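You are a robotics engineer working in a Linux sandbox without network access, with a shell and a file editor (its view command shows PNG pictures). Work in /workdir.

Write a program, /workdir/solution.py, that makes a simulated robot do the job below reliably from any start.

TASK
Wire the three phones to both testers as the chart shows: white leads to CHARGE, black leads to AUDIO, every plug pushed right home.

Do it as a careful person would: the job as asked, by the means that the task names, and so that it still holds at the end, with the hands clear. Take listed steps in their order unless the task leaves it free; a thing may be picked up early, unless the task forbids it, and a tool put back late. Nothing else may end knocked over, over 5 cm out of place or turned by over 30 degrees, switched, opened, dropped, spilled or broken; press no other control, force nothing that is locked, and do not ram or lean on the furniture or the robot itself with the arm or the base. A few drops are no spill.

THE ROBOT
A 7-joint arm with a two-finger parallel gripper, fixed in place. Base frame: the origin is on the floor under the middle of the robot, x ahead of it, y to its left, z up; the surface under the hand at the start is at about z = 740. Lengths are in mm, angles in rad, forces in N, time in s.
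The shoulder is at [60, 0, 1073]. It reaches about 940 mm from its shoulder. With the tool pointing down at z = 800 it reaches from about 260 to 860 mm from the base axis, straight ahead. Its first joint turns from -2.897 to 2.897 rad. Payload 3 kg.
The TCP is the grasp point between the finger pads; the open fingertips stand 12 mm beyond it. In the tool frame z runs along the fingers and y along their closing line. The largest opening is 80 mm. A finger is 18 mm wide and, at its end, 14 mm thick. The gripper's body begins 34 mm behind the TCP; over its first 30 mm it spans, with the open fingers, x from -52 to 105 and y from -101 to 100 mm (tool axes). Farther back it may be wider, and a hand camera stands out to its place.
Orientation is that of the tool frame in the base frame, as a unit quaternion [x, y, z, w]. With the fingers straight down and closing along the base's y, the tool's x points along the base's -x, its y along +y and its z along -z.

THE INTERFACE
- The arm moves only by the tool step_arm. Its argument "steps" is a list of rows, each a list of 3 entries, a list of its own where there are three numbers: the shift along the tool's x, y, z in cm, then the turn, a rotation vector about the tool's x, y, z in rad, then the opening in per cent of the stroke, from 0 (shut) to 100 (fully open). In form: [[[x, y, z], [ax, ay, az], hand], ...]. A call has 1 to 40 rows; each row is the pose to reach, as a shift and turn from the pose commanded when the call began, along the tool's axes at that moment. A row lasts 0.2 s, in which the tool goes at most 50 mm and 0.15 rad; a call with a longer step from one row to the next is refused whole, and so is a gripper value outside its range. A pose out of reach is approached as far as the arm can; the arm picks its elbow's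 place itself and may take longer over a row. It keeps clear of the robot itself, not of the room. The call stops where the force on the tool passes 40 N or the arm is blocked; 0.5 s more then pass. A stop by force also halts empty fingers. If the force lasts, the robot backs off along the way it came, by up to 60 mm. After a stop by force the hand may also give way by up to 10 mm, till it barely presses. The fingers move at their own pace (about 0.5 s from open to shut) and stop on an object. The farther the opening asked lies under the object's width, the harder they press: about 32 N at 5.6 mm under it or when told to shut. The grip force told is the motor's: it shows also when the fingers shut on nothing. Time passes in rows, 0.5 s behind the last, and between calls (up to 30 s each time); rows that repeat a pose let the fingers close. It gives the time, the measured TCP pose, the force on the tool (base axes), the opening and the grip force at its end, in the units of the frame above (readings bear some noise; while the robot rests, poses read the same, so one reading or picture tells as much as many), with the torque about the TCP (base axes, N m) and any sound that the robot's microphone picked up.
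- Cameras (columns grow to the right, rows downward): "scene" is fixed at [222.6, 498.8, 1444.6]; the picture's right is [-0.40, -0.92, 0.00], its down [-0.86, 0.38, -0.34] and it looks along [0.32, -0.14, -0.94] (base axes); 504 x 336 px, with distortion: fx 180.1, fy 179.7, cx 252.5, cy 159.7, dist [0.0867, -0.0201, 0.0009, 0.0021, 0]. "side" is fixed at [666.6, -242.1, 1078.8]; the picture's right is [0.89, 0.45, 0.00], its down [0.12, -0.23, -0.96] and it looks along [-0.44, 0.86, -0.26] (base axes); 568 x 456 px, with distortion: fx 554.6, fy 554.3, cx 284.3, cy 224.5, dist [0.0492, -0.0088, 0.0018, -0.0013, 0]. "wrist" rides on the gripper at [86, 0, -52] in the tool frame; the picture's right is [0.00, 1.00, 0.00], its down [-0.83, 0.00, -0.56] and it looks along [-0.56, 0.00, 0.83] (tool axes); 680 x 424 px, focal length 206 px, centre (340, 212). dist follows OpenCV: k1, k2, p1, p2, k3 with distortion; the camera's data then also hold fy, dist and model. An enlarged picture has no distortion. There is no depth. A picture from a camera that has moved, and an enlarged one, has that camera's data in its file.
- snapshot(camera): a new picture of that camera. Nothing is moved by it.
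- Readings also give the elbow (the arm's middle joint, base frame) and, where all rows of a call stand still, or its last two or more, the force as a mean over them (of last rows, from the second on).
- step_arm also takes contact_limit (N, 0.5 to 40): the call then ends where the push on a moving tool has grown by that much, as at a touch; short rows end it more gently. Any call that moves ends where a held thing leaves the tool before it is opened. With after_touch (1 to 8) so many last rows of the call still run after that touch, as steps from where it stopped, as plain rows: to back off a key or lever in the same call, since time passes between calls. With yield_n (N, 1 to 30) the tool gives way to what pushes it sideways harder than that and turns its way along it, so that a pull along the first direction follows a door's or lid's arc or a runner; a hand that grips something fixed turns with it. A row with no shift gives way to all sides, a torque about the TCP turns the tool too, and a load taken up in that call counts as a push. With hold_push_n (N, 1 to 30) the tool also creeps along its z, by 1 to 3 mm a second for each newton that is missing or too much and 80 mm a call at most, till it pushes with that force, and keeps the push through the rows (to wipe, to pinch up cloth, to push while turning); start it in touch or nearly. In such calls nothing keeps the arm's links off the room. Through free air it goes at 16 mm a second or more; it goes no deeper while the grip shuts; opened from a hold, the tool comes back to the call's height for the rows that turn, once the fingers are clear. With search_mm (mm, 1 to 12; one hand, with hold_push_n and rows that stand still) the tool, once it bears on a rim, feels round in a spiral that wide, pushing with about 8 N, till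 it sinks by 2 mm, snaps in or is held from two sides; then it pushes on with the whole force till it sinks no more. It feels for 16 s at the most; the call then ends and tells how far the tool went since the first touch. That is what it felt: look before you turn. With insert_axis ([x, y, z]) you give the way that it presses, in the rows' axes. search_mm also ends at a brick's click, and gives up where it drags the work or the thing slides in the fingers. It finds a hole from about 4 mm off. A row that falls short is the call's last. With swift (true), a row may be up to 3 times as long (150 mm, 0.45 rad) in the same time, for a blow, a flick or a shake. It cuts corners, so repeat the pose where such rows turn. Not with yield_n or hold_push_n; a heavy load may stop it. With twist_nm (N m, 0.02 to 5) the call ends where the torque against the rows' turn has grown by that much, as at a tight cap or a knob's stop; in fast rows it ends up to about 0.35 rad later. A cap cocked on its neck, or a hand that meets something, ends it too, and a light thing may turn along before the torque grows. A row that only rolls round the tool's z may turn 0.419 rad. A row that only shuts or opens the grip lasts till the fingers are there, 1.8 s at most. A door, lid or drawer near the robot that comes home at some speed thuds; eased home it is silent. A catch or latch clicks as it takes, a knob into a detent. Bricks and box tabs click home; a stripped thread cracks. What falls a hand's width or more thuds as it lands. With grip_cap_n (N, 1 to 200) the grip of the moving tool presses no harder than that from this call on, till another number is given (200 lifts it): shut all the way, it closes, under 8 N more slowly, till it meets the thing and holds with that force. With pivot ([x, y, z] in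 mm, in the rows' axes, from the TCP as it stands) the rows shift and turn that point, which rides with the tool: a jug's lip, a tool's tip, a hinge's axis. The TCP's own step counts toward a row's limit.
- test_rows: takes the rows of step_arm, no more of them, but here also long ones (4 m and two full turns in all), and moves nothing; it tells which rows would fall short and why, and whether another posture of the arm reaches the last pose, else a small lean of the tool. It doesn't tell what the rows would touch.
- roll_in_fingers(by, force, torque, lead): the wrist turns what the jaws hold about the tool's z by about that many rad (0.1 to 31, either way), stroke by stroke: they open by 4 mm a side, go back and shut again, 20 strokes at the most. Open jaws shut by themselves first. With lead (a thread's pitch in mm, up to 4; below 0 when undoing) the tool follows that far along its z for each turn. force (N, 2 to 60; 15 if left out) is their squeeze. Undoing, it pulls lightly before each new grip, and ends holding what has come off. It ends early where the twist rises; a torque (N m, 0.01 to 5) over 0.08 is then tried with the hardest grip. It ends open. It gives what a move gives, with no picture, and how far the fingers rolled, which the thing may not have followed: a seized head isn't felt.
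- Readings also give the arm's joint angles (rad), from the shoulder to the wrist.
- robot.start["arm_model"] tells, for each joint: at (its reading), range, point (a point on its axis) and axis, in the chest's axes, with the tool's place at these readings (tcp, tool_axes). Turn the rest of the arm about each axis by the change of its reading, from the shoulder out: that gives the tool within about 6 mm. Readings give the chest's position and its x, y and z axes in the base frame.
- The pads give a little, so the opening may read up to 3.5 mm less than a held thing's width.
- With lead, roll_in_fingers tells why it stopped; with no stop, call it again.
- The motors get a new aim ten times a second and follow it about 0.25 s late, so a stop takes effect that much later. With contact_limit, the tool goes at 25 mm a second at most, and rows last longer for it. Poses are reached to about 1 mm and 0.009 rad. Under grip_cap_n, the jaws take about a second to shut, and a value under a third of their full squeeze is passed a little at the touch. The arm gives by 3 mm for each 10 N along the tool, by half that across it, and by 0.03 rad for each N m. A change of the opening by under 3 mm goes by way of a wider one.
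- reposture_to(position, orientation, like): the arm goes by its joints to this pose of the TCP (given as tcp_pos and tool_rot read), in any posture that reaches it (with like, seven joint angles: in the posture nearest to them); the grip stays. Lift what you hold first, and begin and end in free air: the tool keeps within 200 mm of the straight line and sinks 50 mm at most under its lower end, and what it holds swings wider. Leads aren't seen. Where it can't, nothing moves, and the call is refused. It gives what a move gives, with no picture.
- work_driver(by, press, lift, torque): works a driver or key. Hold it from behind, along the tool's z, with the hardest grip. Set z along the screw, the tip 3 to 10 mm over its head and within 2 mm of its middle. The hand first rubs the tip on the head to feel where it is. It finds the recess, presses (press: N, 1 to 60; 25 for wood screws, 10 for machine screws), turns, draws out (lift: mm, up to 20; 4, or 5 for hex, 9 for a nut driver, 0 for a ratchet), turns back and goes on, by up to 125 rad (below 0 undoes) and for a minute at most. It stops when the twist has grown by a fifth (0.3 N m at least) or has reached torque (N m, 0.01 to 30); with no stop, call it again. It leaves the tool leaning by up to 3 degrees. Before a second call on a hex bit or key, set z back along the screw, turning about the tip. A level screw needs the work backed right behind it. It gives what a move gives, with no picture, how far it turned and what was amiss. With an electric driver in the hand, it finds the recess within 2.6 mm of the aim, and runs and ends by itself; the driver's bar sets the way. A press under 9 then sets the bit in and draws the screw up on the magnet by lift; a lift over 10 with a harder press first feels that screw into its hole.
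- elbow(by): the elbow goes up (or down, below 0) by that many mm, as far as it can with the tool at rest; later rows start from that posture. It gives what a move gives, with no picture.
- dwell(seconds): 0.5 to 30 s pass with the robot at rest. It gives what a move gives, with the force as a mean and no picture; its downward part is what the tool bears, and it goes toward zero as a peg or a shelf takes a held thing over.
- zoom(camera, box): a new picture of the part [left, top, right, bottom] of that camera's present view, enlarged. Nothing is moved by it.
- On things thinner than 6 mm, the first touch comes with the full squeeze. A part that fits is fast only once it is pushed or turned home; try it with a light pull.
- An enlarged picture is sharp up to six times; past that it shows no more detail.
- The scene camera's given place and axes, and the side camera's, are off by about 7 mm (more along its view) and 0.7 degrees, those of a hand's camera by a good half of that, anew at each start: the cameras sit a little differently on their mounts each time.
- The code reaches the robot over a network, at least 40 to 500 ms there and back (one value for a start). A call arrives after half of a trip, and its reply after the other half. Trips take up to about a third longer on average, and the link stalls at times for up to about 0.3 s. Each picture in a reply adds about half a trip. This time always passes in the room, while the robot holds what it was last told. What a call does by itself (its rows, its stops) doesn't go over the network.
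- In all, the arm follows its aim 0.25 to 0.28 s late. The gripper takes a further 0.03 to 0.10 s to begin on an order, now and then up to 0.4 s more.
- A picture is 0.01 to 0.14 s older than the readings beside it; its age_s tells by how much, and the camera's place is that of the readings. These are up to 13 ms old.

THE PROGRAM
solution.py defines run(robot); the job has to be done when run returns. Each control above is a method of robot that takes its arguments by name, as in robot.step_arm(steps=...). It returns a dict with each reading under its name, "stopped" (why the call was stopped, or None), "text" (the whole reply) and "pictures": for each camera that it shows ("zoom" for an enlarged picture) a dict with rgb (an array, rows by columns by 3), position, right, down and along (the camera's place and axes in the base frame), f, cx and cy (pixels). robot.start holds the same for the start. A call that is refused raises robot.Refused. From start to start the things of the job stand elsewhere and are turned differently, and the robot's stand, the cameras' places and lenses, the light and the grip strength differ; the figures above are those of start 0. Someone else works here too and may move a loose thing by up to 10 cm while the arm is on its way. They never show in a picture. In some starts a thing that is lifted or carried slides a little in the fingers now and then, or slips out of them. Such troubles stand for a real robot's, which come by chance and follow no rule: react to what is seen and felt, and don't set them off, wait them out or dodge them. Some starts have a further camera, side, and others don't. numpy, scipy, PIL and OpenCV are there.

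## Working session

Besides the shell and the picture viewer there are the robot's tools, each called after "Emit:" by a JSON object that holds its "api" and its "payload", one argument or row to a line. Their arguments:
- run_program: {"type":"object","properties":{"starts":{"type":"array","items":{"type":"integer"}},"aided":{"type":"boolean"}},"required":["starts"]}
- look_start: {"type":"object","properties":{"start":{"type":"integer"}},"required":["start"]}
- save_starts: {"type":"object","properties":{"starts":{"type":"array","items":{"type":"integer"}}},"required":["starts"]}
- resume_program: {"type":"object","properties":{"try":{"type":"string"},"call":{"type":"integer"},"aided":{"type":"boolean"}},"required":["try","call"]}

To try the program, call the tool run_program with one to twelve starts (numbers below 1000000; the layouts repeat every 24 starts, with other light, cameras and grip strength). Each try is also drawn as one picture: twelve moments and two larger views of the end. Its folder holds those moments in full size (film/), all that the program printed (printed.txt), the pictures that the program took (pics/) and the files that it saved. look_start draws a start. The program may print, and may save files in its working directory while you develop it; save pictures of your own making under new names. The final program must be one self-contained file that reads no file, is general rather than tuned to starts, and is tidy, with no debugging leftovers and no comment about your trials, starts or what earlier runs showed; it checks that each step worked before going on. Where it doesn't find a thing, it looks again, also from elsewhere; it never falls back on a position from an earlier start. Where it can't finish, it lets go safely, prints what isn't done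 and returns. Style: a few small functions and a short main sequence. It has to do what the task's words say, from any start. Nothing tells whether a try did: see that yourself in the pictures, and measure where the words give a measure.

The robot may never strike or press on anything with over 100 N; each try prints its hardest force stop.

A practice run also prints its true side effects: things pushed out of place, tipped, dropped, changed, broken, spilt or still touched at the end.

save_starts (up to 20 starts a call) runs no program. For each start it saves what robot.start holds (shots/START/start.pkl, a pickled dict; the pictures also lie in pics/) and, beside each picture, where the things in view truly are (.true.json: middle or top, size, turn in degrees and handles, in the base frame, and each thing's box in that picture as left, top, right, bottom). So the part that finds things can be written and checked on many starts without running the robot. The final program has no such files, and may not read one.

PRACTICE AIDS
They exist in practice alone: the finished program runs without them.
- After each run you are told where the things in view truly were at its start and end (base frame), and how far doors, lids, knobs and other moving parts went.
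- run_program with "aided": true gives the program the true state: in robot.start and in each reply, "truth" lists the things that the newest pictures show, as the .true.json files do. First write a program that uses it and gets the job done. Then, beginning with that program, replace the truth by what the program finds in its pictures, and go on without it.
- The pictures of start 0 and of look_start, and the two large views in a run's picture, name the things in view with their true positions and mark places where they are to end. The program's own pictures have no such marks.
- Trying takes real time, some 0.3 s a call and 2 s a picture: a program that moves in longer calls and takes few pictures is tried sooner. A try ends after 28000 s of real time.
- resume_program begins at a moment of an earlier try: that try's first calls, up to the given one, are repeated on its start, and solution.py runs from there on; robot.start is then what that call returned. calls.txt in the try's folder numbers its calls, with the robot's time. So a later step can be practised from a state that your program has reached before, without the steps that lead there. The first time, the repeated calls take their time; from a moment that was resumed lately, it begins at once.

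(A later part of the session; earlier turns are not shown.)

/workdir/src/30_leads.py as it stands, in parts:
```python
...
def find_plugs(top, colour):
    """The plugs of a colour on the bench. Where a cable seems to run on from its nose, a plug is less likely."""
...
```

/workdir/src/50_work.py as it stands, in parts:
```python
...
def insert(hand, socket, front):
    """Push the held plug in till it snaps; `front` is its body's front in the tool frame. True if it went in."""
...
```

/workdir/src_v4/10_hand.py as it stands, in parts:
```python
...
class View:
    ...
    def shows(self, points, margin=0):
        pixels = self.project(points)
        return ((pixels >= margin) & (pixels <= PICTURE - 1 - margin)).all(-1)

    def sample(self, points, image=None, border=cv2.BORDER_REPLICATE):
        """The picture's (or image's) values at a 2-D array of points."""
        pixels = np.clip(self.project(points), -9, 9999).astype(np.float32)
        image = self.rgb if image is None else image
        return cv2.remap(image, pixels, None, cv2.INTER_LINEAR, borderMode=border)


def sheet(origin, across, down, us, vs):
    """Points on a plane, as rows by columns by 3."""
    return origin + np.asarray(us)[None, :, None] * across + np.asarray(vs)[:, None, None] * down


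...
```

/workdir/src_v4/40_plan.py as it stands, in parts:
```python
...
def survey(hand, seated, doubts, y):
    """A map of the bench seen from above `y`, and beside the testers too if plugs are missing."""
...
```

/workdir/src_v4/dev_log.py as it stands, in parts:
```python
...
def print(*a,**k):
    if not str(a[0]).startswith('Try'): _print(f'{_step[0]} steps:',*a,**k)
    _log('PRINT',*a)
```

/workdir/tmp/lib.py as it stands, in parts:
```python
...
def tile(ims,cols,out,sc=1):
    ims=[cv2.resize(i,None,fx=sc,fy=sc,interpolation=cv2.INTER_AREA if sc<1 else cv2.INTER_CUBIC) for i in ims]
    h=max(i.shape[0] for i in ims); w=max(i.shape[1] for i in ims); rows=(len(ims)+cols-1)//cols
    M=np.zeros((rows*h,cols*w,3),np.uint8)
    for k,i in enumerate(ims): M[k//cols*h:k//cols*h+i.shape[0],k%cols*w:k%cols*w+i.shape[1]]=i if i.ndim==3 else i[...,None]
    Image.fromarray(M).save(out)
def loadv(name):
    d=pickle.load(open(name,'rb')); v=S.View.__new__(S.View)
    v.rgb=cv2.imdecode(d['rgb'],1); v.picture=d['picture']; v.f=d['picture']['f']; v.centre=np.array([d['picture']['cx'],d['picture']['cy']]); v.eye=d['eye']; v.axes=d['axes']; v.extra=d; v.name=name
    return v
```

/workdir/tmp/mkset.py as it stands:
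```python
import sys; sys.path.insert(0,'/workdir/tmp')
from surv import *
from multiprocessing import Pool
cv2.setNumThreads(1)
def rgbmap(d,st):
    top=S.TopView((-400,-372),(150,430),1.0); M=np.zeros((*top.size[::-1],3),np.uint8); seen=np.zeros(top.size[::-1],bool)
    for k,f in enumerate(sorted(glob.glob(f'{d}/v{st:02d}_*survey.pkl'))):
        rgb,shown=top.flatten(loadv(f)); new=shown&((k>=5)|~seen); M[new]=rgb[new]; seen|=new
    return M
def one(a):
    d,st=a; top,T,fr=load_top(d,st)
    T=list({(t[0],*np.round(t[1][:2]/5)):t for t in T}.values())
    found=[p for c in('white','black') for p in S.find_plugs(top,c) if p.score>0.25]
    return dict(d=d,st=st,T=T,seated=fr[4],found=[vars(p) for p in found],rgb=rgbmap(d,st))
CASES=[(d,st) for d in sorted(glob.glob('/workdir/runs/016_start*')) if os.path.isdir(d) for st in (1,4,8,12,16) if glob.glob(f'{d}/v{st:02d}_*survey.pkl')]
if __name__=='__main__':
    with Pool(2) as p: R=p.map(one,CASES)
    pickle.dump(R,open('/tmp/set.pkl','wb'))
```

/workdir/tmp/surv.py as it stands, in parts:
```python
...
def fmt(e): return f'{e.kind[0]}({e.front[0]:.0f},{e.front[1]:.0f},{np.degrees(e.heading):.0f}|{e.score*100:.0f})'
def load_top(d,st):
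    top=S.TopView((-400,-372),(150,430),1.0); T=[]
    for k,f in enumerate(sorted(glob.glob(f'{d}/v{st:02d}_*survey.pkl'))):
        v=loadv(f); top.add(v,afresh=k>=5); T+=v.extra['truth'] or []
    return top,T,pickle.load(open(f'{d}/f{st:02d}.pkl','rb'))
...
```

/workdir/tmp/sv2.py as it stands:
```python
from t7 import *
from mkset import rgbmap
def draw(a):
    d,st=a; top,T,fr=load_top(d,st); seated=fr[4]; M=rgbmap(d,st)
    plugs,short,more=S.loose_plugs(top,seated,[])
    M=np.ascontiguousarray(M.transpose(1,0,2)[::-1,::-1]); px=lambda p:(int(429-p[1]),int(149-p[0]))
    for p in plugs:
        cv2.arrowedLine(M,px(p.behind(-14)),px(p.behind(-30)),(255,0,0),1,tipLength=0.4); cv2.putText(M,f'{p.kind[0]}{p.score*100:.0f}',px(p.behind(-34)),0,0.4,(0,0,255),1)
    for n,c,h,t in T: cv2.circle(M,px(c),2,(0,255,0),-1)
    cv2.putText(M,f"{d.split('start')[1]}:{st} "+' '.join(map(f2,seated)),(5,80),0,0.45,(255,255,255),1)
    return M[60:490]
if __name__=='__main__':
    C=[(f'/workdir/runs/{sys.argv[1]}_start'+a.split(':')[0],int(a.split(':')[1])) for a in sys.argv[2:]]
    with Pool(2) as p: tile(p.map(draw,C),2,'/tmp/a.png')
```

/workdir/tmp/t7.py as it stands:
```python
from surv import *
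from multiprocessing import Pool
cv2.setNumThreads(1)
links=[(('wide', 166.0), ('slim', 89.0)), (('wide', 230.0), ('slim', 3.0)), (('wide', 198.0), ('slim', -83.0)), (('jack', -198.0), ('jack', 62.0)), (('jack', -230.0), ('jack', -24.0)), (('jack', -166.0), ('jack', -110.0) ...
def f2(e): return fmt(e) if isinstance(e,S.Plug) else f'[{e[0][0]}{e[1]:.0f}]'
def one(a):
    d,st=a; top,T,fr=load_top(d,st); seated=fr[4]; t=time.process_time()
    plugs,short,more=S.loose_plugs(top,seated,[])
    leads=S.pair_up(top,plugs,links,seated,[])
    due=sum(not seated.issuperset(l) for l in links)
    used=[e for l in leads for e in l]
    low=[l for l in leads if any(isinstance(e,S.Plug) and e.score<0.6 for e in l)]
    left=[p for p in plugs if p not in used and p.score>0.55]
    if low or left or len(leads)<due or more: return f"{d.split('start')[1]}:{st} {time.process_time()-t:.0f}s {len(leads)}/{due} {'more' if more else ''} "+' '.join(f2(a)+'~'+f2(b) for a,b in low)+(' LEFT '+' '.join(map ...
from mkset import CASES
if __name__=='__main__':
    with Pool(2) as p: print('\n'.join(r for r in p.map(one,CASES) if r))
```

View /tmp/a.png

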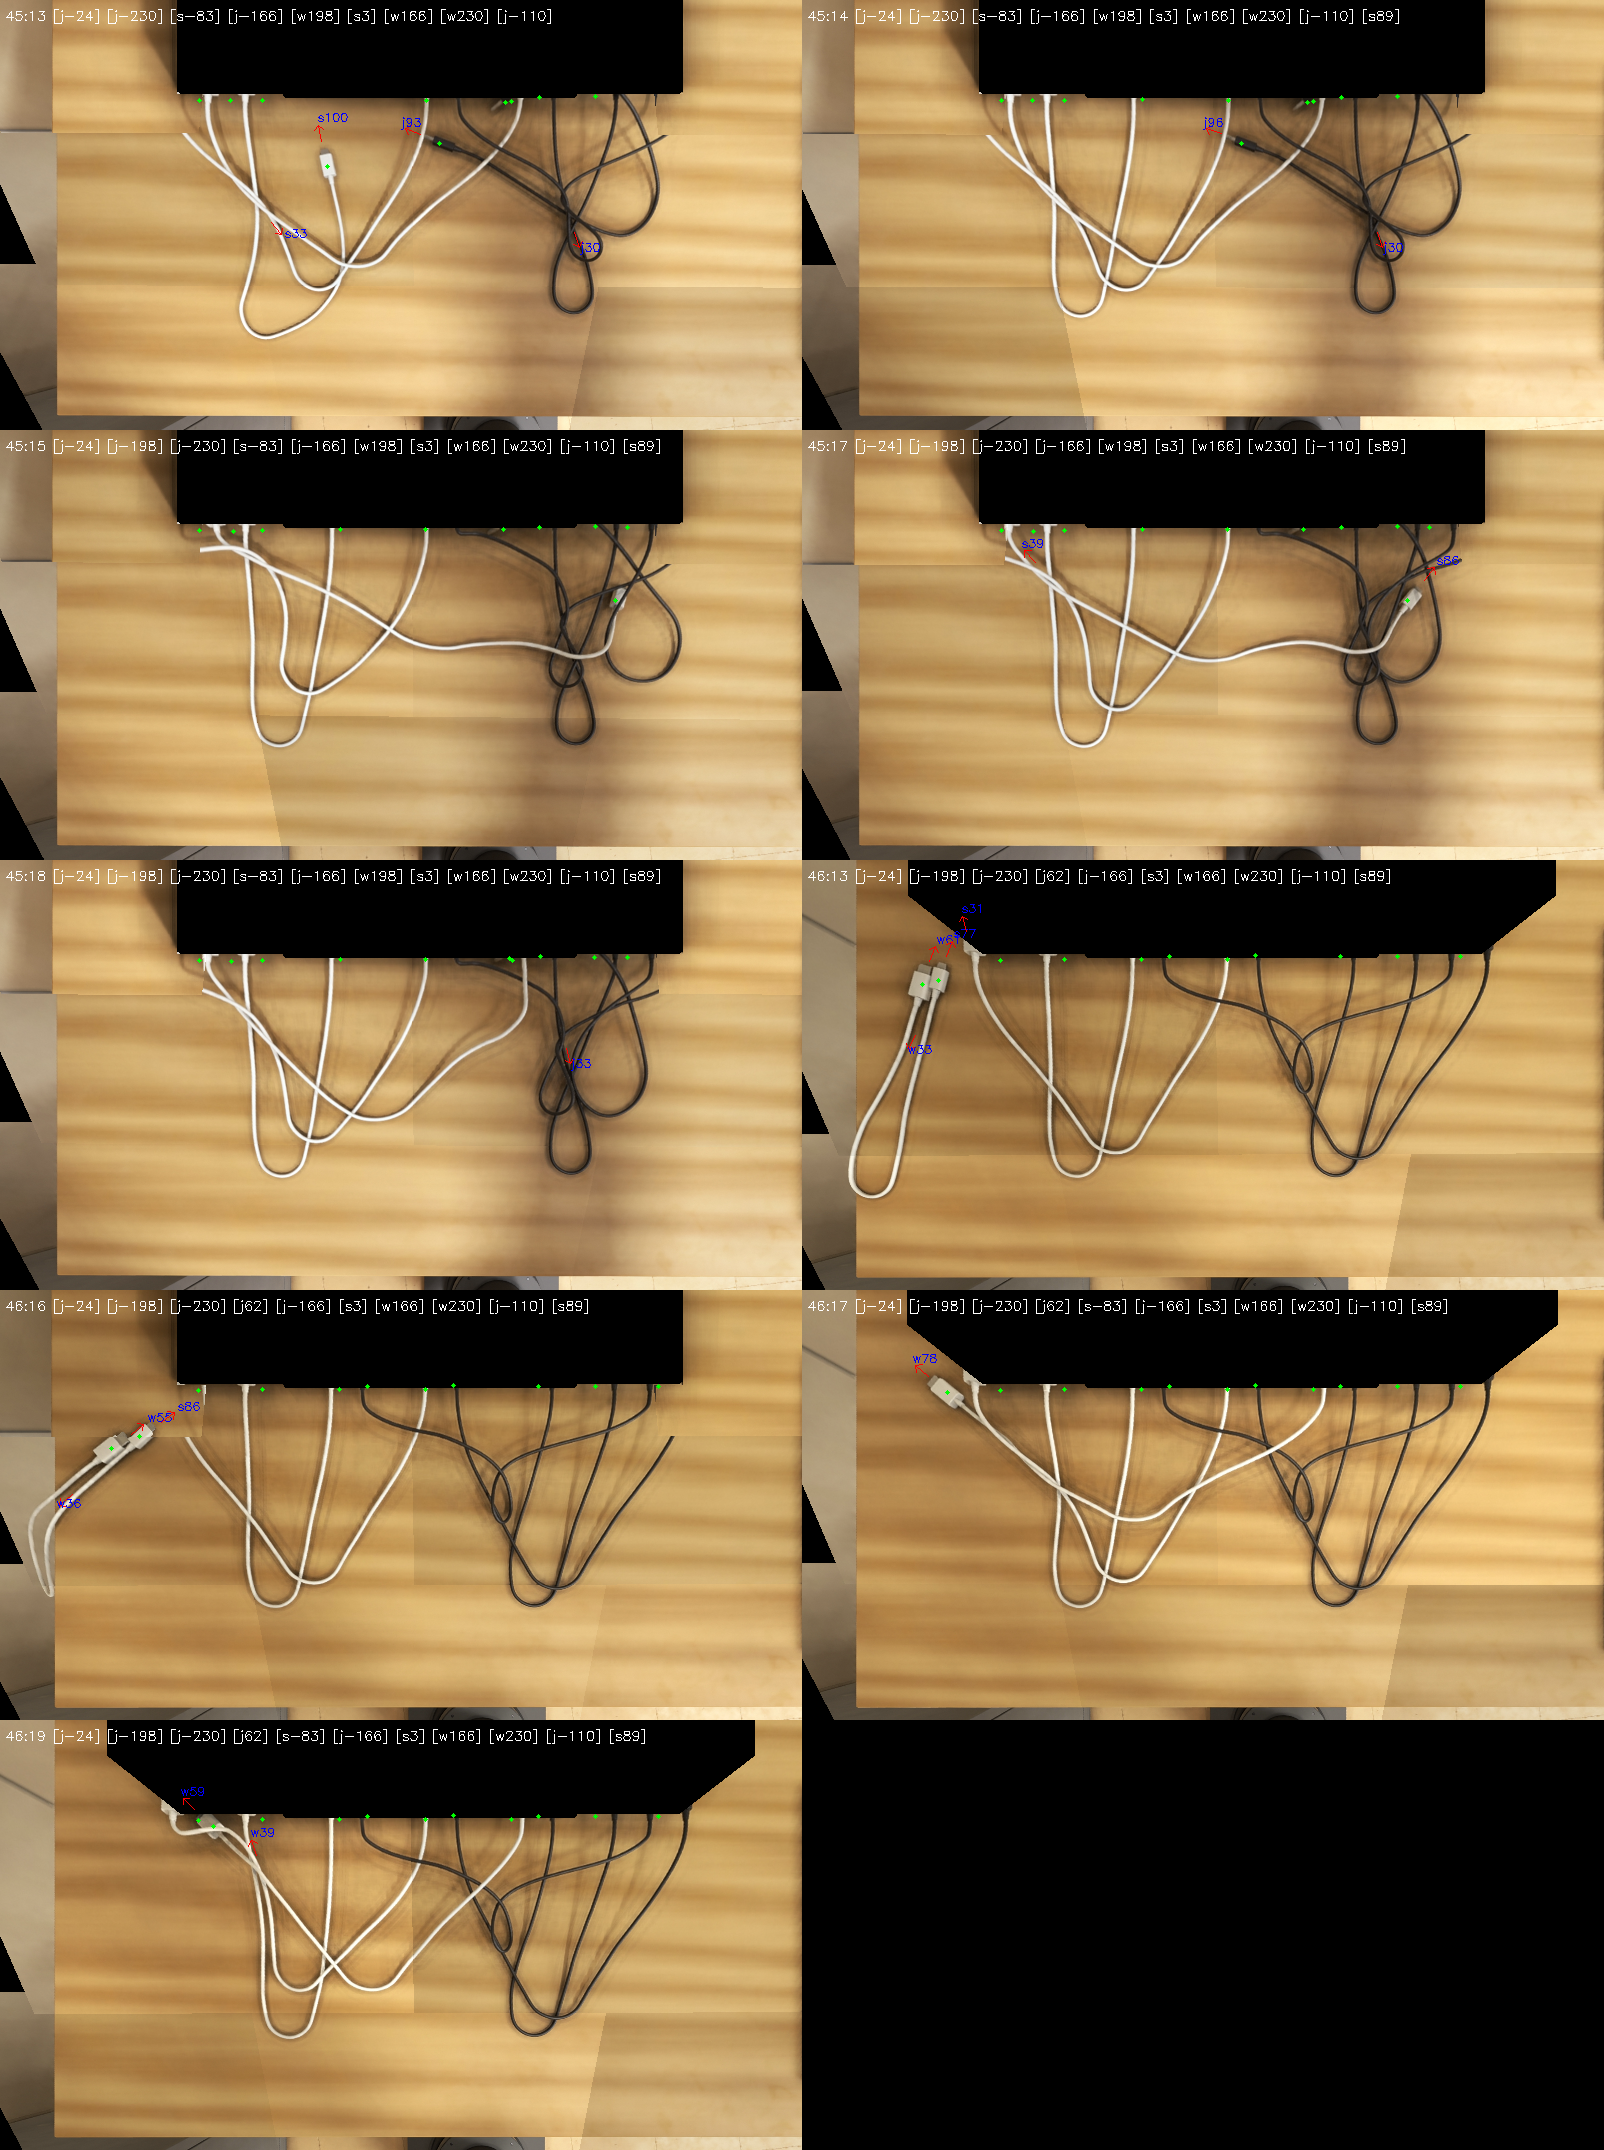

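```bash
cd /workdir/tmp && python steps.py '019_start45' :1-13 | cut -c1-160; python steps.py '019_start46' :1-13 | cut -c1-160; python sv2.py 019 45:1 45:2 45:3 45:4 45:5 45:6 46:7 46:8
```

```text
##### 019_start45 26 steps ["PRINT Not done: these sockets are still empty: [('jack', 62.0)]"]
2 j(-104,-53,-34|57)>[j-166] x79 sk-0.60 e0,4 c2 S S 
8 s(-44,24,0|100)>[s3] x100 e0,16 c5 !the fingers came down on something 
9 s(-44,24,0|100)>[s3] x100 e-12,8 c4 !the fingers came down on something 
10 s(-44,24,0|100)>[s3] x100 PLUG sk-0.15  
14 j(-50,-3,69|97)>[j-198] ODD x87 sk-0.60 e-16,-4  POP 
15 [w198]1.6 PUSH STOP [s-83]None [s-83]None [s-83]None s(-41,168,-114|31)>[s-83] ODD x27 (14 seats)
16 s(-70,-193,-37|62)>[s-83] x65@z8.4 sk-0.30 e-20,-8 c31 !the fingers shut to 0.0 mm 
18 j(-86,-134,-166|34)>[j62] ODD x19@z21.5 
19 !no plug was found for the empty sock 
20 [w198]1.0 j(-111,-136,180|34)>[j62] ODD x17@z20.5 (11 seats)
21 j(-113,-134,23|31)>[j62] ODD x14@z11.3 
22 j(-90,-127,-17|27)>[j62] ODD x19@z20.0 
23 j(-111,-136,180|36)>[j62] ODD x22@z20.8 
24 j(-86,-134,-170|33)>[j62] ODD x20@z22.9 (11 seats)
25 !no plug was found for the empty sock 
26 j(-81,-139,-174|32)>[j62] ODD x28@z24.1 
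##### 019_start46 26 steps ["PRINT Not done: these sockets are still empty: [('wide', 198.0)]"]
5 j(-73,-74,5|90)>[j-230] x98 S S 
7 w(70,332,26|76)>[w198] x100 CABLE  
11 j(2,-278,-13|65)>[j62] x98 CABLE  
12 j(-59,-309,-47|85)>[j62] x90 sk0.30  S S 
13 w(-26,306,-19|61)>[w198] x92 CABLE e8,20  
14 w(-33,304,-19|73)>[w198] x96 CABLE e8,20  
15 w(-38,303,-28|61)>[w198] x97 CABLE sk-0.90 e12,20  
16 s(-52,279,-54|86)>[s-83] ODD x99 sk-0.30 e0,-4  
17 w(-7,293,52|82)>[w198] x100 CABLE e-20,20  !the fingers shut to 0.0 mm 
18 w(-15,278,62|96)>[w198] x100 CABLE sk-0.60 e-28,16  !the fingers shut to 0.1 mm 
19 w(-11,224,45|59)>[w198] x56 !the plug cannot be reached 
20 w(-13,227,56|62)>[w198] x59 !the plug cannot be reached 
21 w(-12,224,52|73)>[w198] x65 !the plug cannot be reached (11 seats)
22 w(-11,225,48|64)>[w198] x60 !the plug cannot be reached 
23 w(-13,228,58|61)>[w198] x66 !the plug cannot be reached 
24 w(-12,224,52|68)>[w198] x64 !the plug cannot be reached 
25 w(-11,225,45|64)>[w198] x58 !the plug cannot be reached (11 seats)
26 w(-13,227,56|60)>[w198] x59 !the plug cannot be reached 
```

View /tmp/a.png

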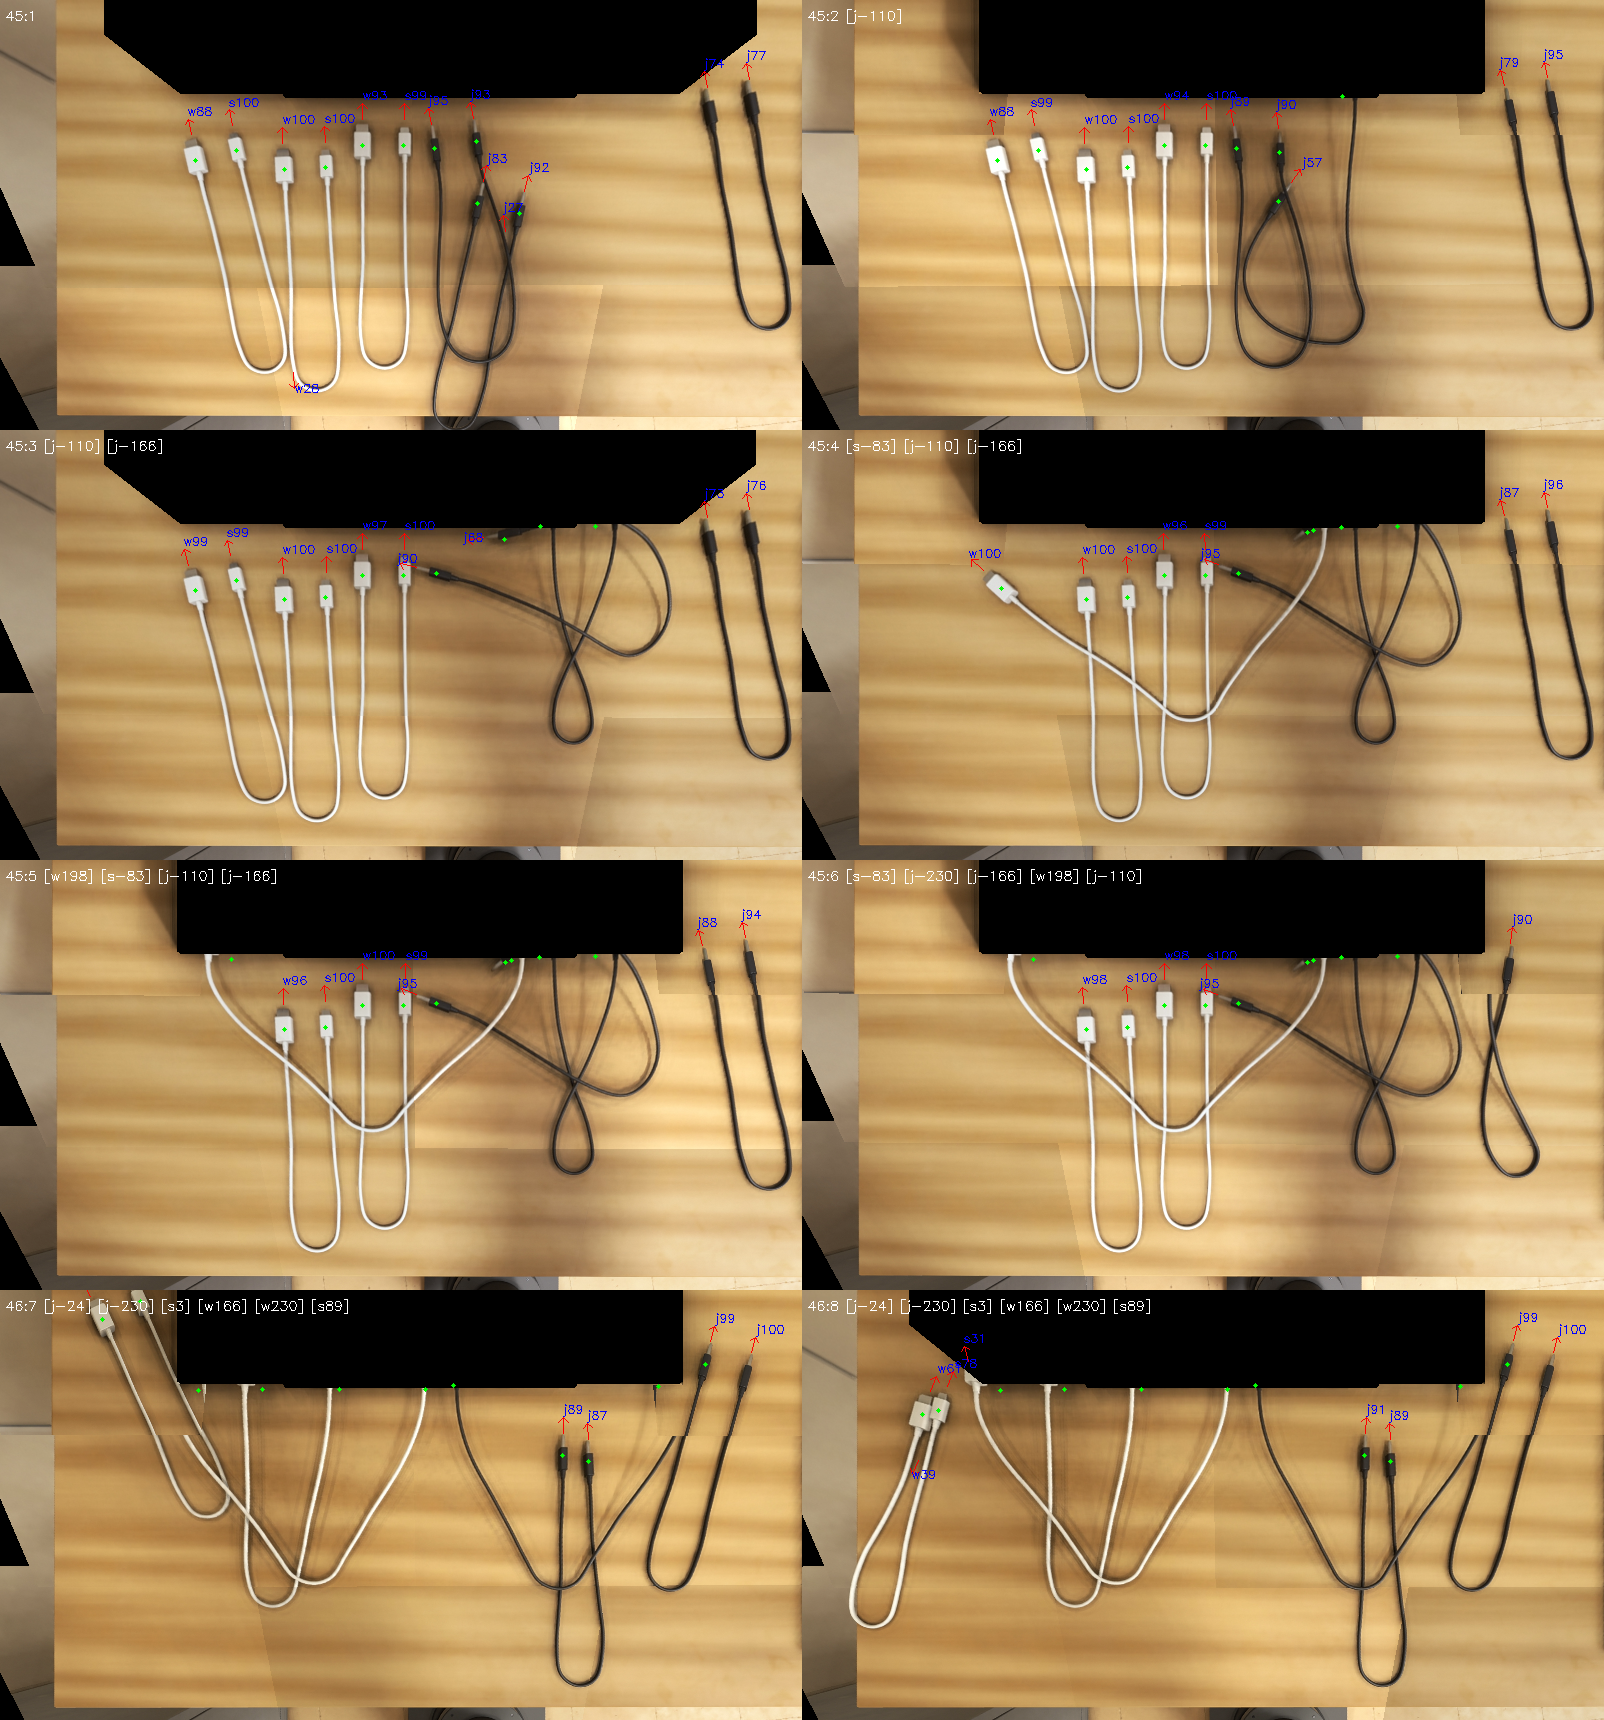

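```bash
cd /workdir/tmp && for s in 24 34 37 43 44 47 50 52 55 62; do python steps.py "019_start$s" | cut -c1-170; done; cat steps.py; cat near.py
```

```text
##### 019_start24 13 steps ['PRINT All twelve plugs are home.']
11 s(-51,251,52|97)>[s3] x99 CABLE sk0.45 e-28,8 c20 
##### 019_start34 12 steps ['PRINT All twelve plugs are home.']
12 j(-46,-264,-43|72)>[j62] x73 sk0.30  S S (12 seats)
##### 019_start37 12 steps ['PRINT All twelve plugs are home.']
5 j(-65,-43,-34|85)>[j62] x78 S S 
6 j(-91,-77,-32|87)>[j-198] x80@z6.9 S S 
10 j(-84,-265,-37|86)>[j-230] x81 S S 
12 s(-48,-29,-11|77)>[s3] x92 e-12,20  S [w230]1.0 (12 seats)
##### 019_start43 16 steps ['PRINT All twelve plugs are home.']
9 j(-95,-59,11|55)>[j-230] x87 CABLE  
12 j(-106,-227,165|33)>[j-198] ODD x29 
14 !no plug was found for the empty sock 
15 !no plug was found for the empty sock 
##### 019_start44 12 steps ['PRINT All twelve plugs are home.']
12 s(-63,257,56|63)>[s-83] x96 sk-0.45 e0,12  S S (12 seats)
##### 019_start47 13 steps ['PRINT All twelve plugs are home.']
10 s(-13,-4,19|75)>[s3] x93 CABLE e-8,28  
13 j(29,-297,9|60)>[j62] x94 sk0.45  [w198]0.9 (12 seats)
##### 019_start50 12 steps ['PRINT All twelve plugs are home.']
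##### 019_start52 14 steps ['PRINT All twelve plugs are home.']
9 j(-75,-66,-5|91)>[j-230] x99 S S 
11 s(-24,272,23|100)>[s-83] x100 CABLE  
13 j(-13,-16,-41|29)>[j-24] ODD x54 CABLE e0,16  
14 j(-139,-47,-99|80)>[j-24] x69@z7.9 sk-0.30 e-12,12  S S S [w230]0.9 (12 seats)
##### 019_start55 22 steps ['PRINT All twelve plugs are home.']
7 j(-28,-144,39|94)>[j-110] x91 CABLE sk-0.45 e-4,12 c2 !the lead is caught, or has slipped o 
10 j(33,-285,17|94)>[j-166] x89 CABLE  
11 j(40,-327,11|87)>[j-198] ODD x81 sk0.45  S 
12 j(-20,-262,-2|80)>[j62] ODD x81 !the plug cannot be reached 
13 j(-20,-161,19|80)>[j62] ODD x83 CABLE sk-0.45 e-4,16 c25 
14 j(-41,-144,17|73)>[j-110] x89 S S 
15 j(-24,-189,6|51)>[j-166] x72 CABLE e16,16 c1 
16 j(-16,-264,-9|82)>[j-166] x82 CABLE  
17 j(-70,-126,45|60)>[j-166] x69 sk-0.15 e-12,24  !the fingers came down on something 
18 j(-52,-145,45|62)>[j-166] x73@z7.0 sk-0.30 e-24,12  !the fingers shut to 0.0 mm 
19 j(-25,-175,23|79)>[j-166] x89 CABLE sk-0.75 e-12,32 c32 STOP !the lead is caught, or has slipped o 
20 j(-18,-204,4|70)>[j-166] x88@z7.8 CABLE e-12,-40 c2 
21 j(-75,-130,66|87)>[j-166] x70@z7.8 sk-0.30 e0,4  S S 
22 j(-56,-308,-37|50)>[j62] ODD x78 sk0.15  [w198]1.2 PUSH (13 seats)
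##### 019_start62 18 steps ['PRINT All twelve plugs are home.']
3 j(-63,-118,-30|95)>[j-110] x82 S S 
9 j(56,-332,-34|97)>[j-198] x96 CABLE  
11 w(-93,196,58|74)>[w230] x81 sk-0.30 e-16,4  !the fingers shut to 8.5 mm 
12 w(-91,200,58|66)>[w230] x93@z8.4 !the fingers shut to 7.3 mm 
13 w(-79,184,38|62)>[w230] x83 PLUG e-24,20  
15 j(-51,-306,-52|87)>[j-198] ODD x91 sk0.45  S S S 
16 j(-37,-247,161|58)>[j62] ODD x33 
17 j(-11,-248,-2|76)>[j62] ODD x91 CABLE e0,-4  
18 j(-60,-285,-19|84)>[j62] ODD x93 [w198]0.9 (12 seats)
import sys,re,glob
for a in sys.argv[1:]:
  for d in sorted(glob.glob('/workdir/runs/'+a.split(':')[0]),key=lambda s:(len(s),s)):
    if not glob.glob(d+'/log.txt'): continue
    lo,hi=map(int,a.split(':')[1].split('-')) if ':' in a else (0,999)
    blks=open(d+'/log.txt').read().split('===== step ')[1:]
    print('#####',d.split('/')[-1],len(blks),'steps',[l for l in blks[-1].split('\n') if l.startswith('PRINT')][-1:] if blks else '')
    for blk in blks:
        n=int(blk.split()[0]); out=[]; odd=False
        if not lo<=n<=hi: continue
        seats=[]
        for l in blk.split('\n'):
            k=len(out)
            if l.startswith('** survey') and 'extra' in l: out.append('EXTRA')
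            if l.startswith('** seat'):
                p=l.split(); seats.append(1)
                if p[3]=='None' or float(p[3])>0.8: out.append(p[2]+p[3])
            if l.startswith('!!') and (not out or l.split(': ')[1][:30] not in out[-1]): out.append('!'+l.split(': ')[1][:36])
            if l.startswith('** push again'): out.append('PUSH')
            if 'search_' in l and 'TEXT' not in l: out.append('S') if 'S' in out or ':' in a else (out.append('S'),(k:=k+1))
            if 'STOP' in l and 'search_' not in l: out.append('STOP')
            if 'TEXT' in l and ' pop' in l: out.append('POP')
            if 'TEXT' in l and 'thud' in l: out.append('THUD')
            if l.startswith('** pushed') and 'True True' not in l: out.append(l[3:22].split('[')[0])
            if 'ODD' in l or l.startswith('** hold') and 'SQUARE' not in l: odd=True
            odd|=len(out)>k
            if l.startswith('** move'): out.append(l[8:].replace(' -> ','>'))
            if l.startswith('** exact'):
                m=re.search(r'\|(\d+)\).* z ([-\d.]+) p (\S+)',l); out.append('x'+m[1]+('' if float(m[2])<6.5 else '@z'+m[2])+('' if float(m[3])==0 else 'p'+m[3]))
            if l.startswith('** hold'):
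                m=re.search(r'(SQUARE|cable|plug) \[(.*?)\] h(\S+) lean (\S+) skew (\S+) w(\S+) entry \[(.*?)\] clutter (\d+)',l); e=[round(float(x)) for x in m[7].split()]
                out.append(('' if m[1]=='SQUARE' else m[1].upper()+' ')+(f'sk{m[5]} ' if float(m[5]) else '')+(f'e{e[0]},{e[1]} ' if any(e) else '')+(f'c{m[8]}' if m[8]!='0' else ''))
        if odd or ':' in a: print(n,' '.join(o for o in out if o), f'({len(seats)} seats)' if len(seats)>3 else '')
import sys; sys.path.insert(0,'/workdir/tmp')
from lib import *
import re
def case(d,step):
    blk=open(d+'/log.txt').read().split(f'===== step {step} ')[1].split('=====')[0]
    m=re.search(r'\*\* move (\w)\((\S+),(\S+),(\S+)\|',blk)
    if not m: return None
    plug=S.Plug({'w':'wide','s':'slim','j':'jack'}[m[1]],np.array([float(m[2]),float(m[3])]),np.radians(float(m[4])))
    views=[loadv(f) for f in sorted(glob.glob(f'{d}/v{step:02d}_*hover.pkl'))]
    return plug,views,blk
def rig(im): return np.ascontiguousarray(np.swapaxes(im,0,1)[::-1,::-1])
if __name__=='__main__':
    ims=[]
    for a in sys.argv[2:]:
        d,st=a.split(':'); d=glob.glob('/workdir/runs/'+d)[0]
        plug,views,blk=case(d,int(st)); mid=plug.behind(45)
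        near=S.stereo(views,mid,3.5)
        c=lambda im: rig(im)[40:330,95:385]
        for v in views:
            t=S.TopView(mid-120,mid+120,0.5,3.5); ims.append(c(t.flatten(v)[0]))
        t.add(v); ims.append(c(np.uint8(255*np.dstack([t.maps['white'],t.maps['black'],1-t.maps['seen']]))))
        ims.append(c(np.uint8(255*np.dstack([near.maps['white'],near.maps['black'],near.maps['air']]))))
        cv2.putText(ims[-1],a,(3,15),0,0.5,(255,255,255),1)
    tile(ims,4,sys.argv[1],1.0)
```

```bash
cd /workdir/tmp && python sv2.py 019 55:7 55:10 55:12 55:14 55:17 55:20 43:12 43:14
```

```text
(no output)
```

View /tmp/a.png

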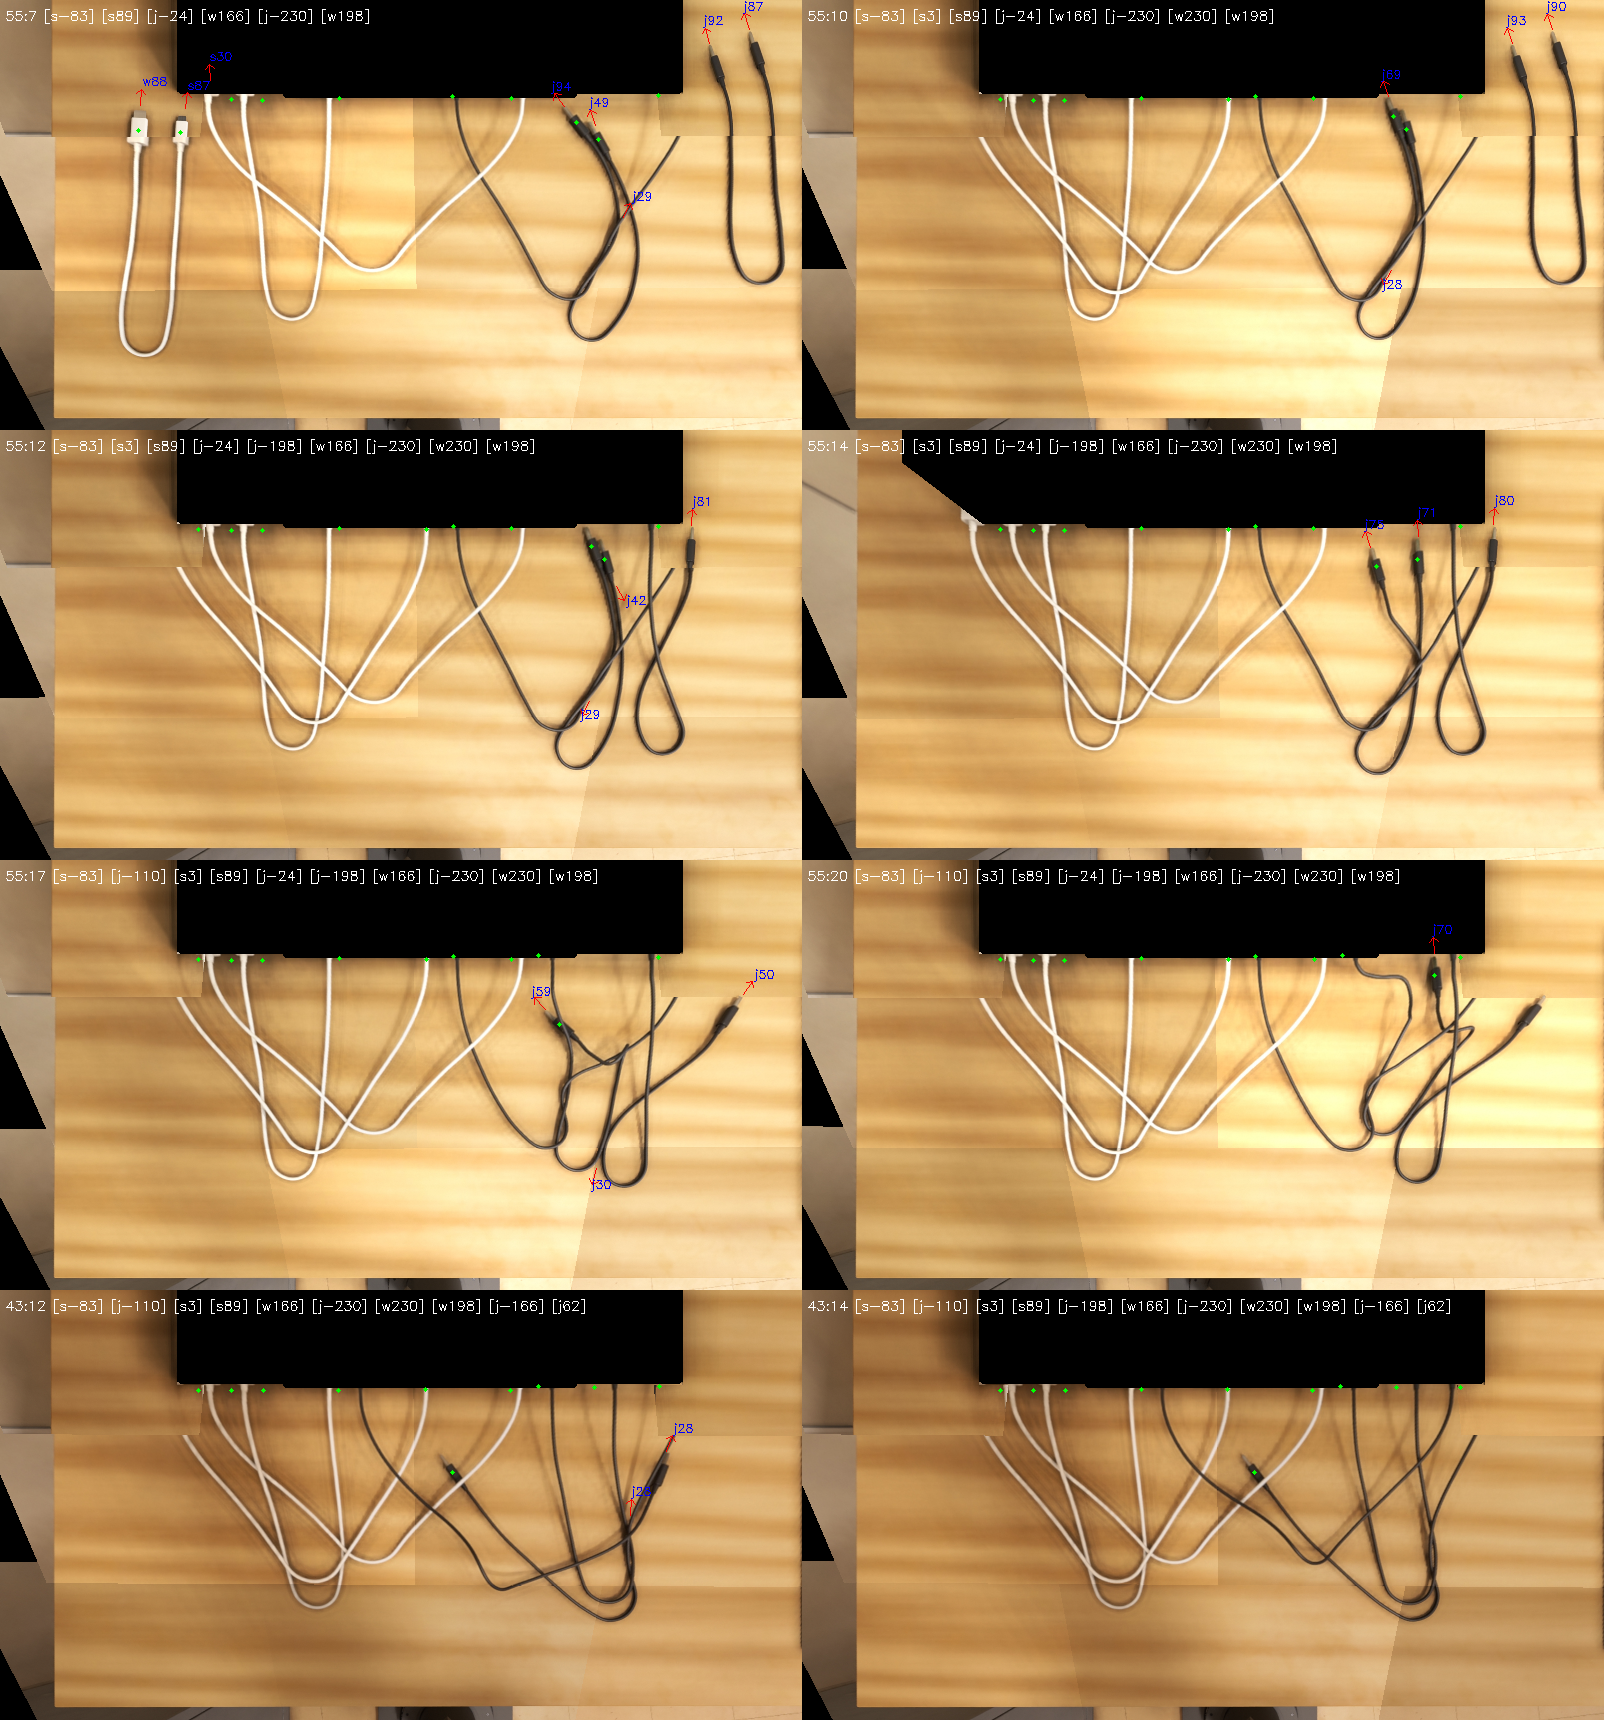

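```bash
cd /workdir/tmp && cat > t13.py <<'E'
from surv import *
ims=[]
for a in sys.argv[2:]:
    d,st=a.split(':'); top,T,fr=load_top(glob.glob('/workdir/runs/'+d)[0],int(st))
    print(a,' '.join(fmt(p) for p in S.find_plugs(top,'black')))
    ims.append(rig(np.uint8(255*np.dstack([top.maps['white'],top.maps['black'],1-top.maps['seen']])))[120:420,300:800])
tile(ims,2,sys.argv[1],1.5)
E
SRC=src_v4 python t13.py /tmp/a.png 019_start43:12 019_start43:14; python t13.py /tmp/b.png 019_start43:12 019_start43:14; python -c "
from PIL import Image; import numpy as np
Image.fromarray(np.vstack([np.array(Image.open(f'/tmp/{k}.png')) for k in 'ab'])).save('/tmp/a.png')"
python - <<'E'
import sys; sys.path.insert(0,'/workdir/tmp')
from surv import *
for d,st,pts in (('019_start43',14,[(-84,-20),(-130,-65),(-60,-20)]),('019_start43',12,[(-80,-232),(-80,-260)]),('018_start28',11,[(-18,-28),(-60,-0)]),('019_start45',3,[(-58,-12),(-100,-20)])):
  for f in sorted(glob.glob(f'/workdir/runs/{d}/v{st:02d}_*survey.pkl')):
    v=loadv(f)
    if v.shows(np.r_[pts[0],4]): print(d,[np.median(v.sample(S.sheet(np.r_[p,4],S.X,S.Y,[-1,0,1],[-1,0,1])).reshape(-1,3),0) for p in pts])
E
```

```text
019_start43:12 j(-143,-198,0|54) j(-84,-235,-23|51) j(-200,-200,-180|45) j(-86,-18,37|59)
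019_start43:14 j(-86,-18,37|59) j(-199,-200,180|36) j(-156,-201,-2|32)
019_start43:12 j(-85,-233,-19|28) j(-150,-201,-2|28)
019_start43:14 
019_start43 [array([139., 105.,  68.]), array([188., 137.,  75.]), array([193., 143.,  83.])]
019_start43 [array([78., 63., 55.]), array([207., 156.,  88.])]
018_start28 [array([149., 110.,  66.]), array([197., 149.,  89.])]
019_start45 [array([33., 28., 24.]), array([170., 133.,  85.])]
019_start45 [array([33., 28., 25.]), array([170., 134.,  86.])]
```

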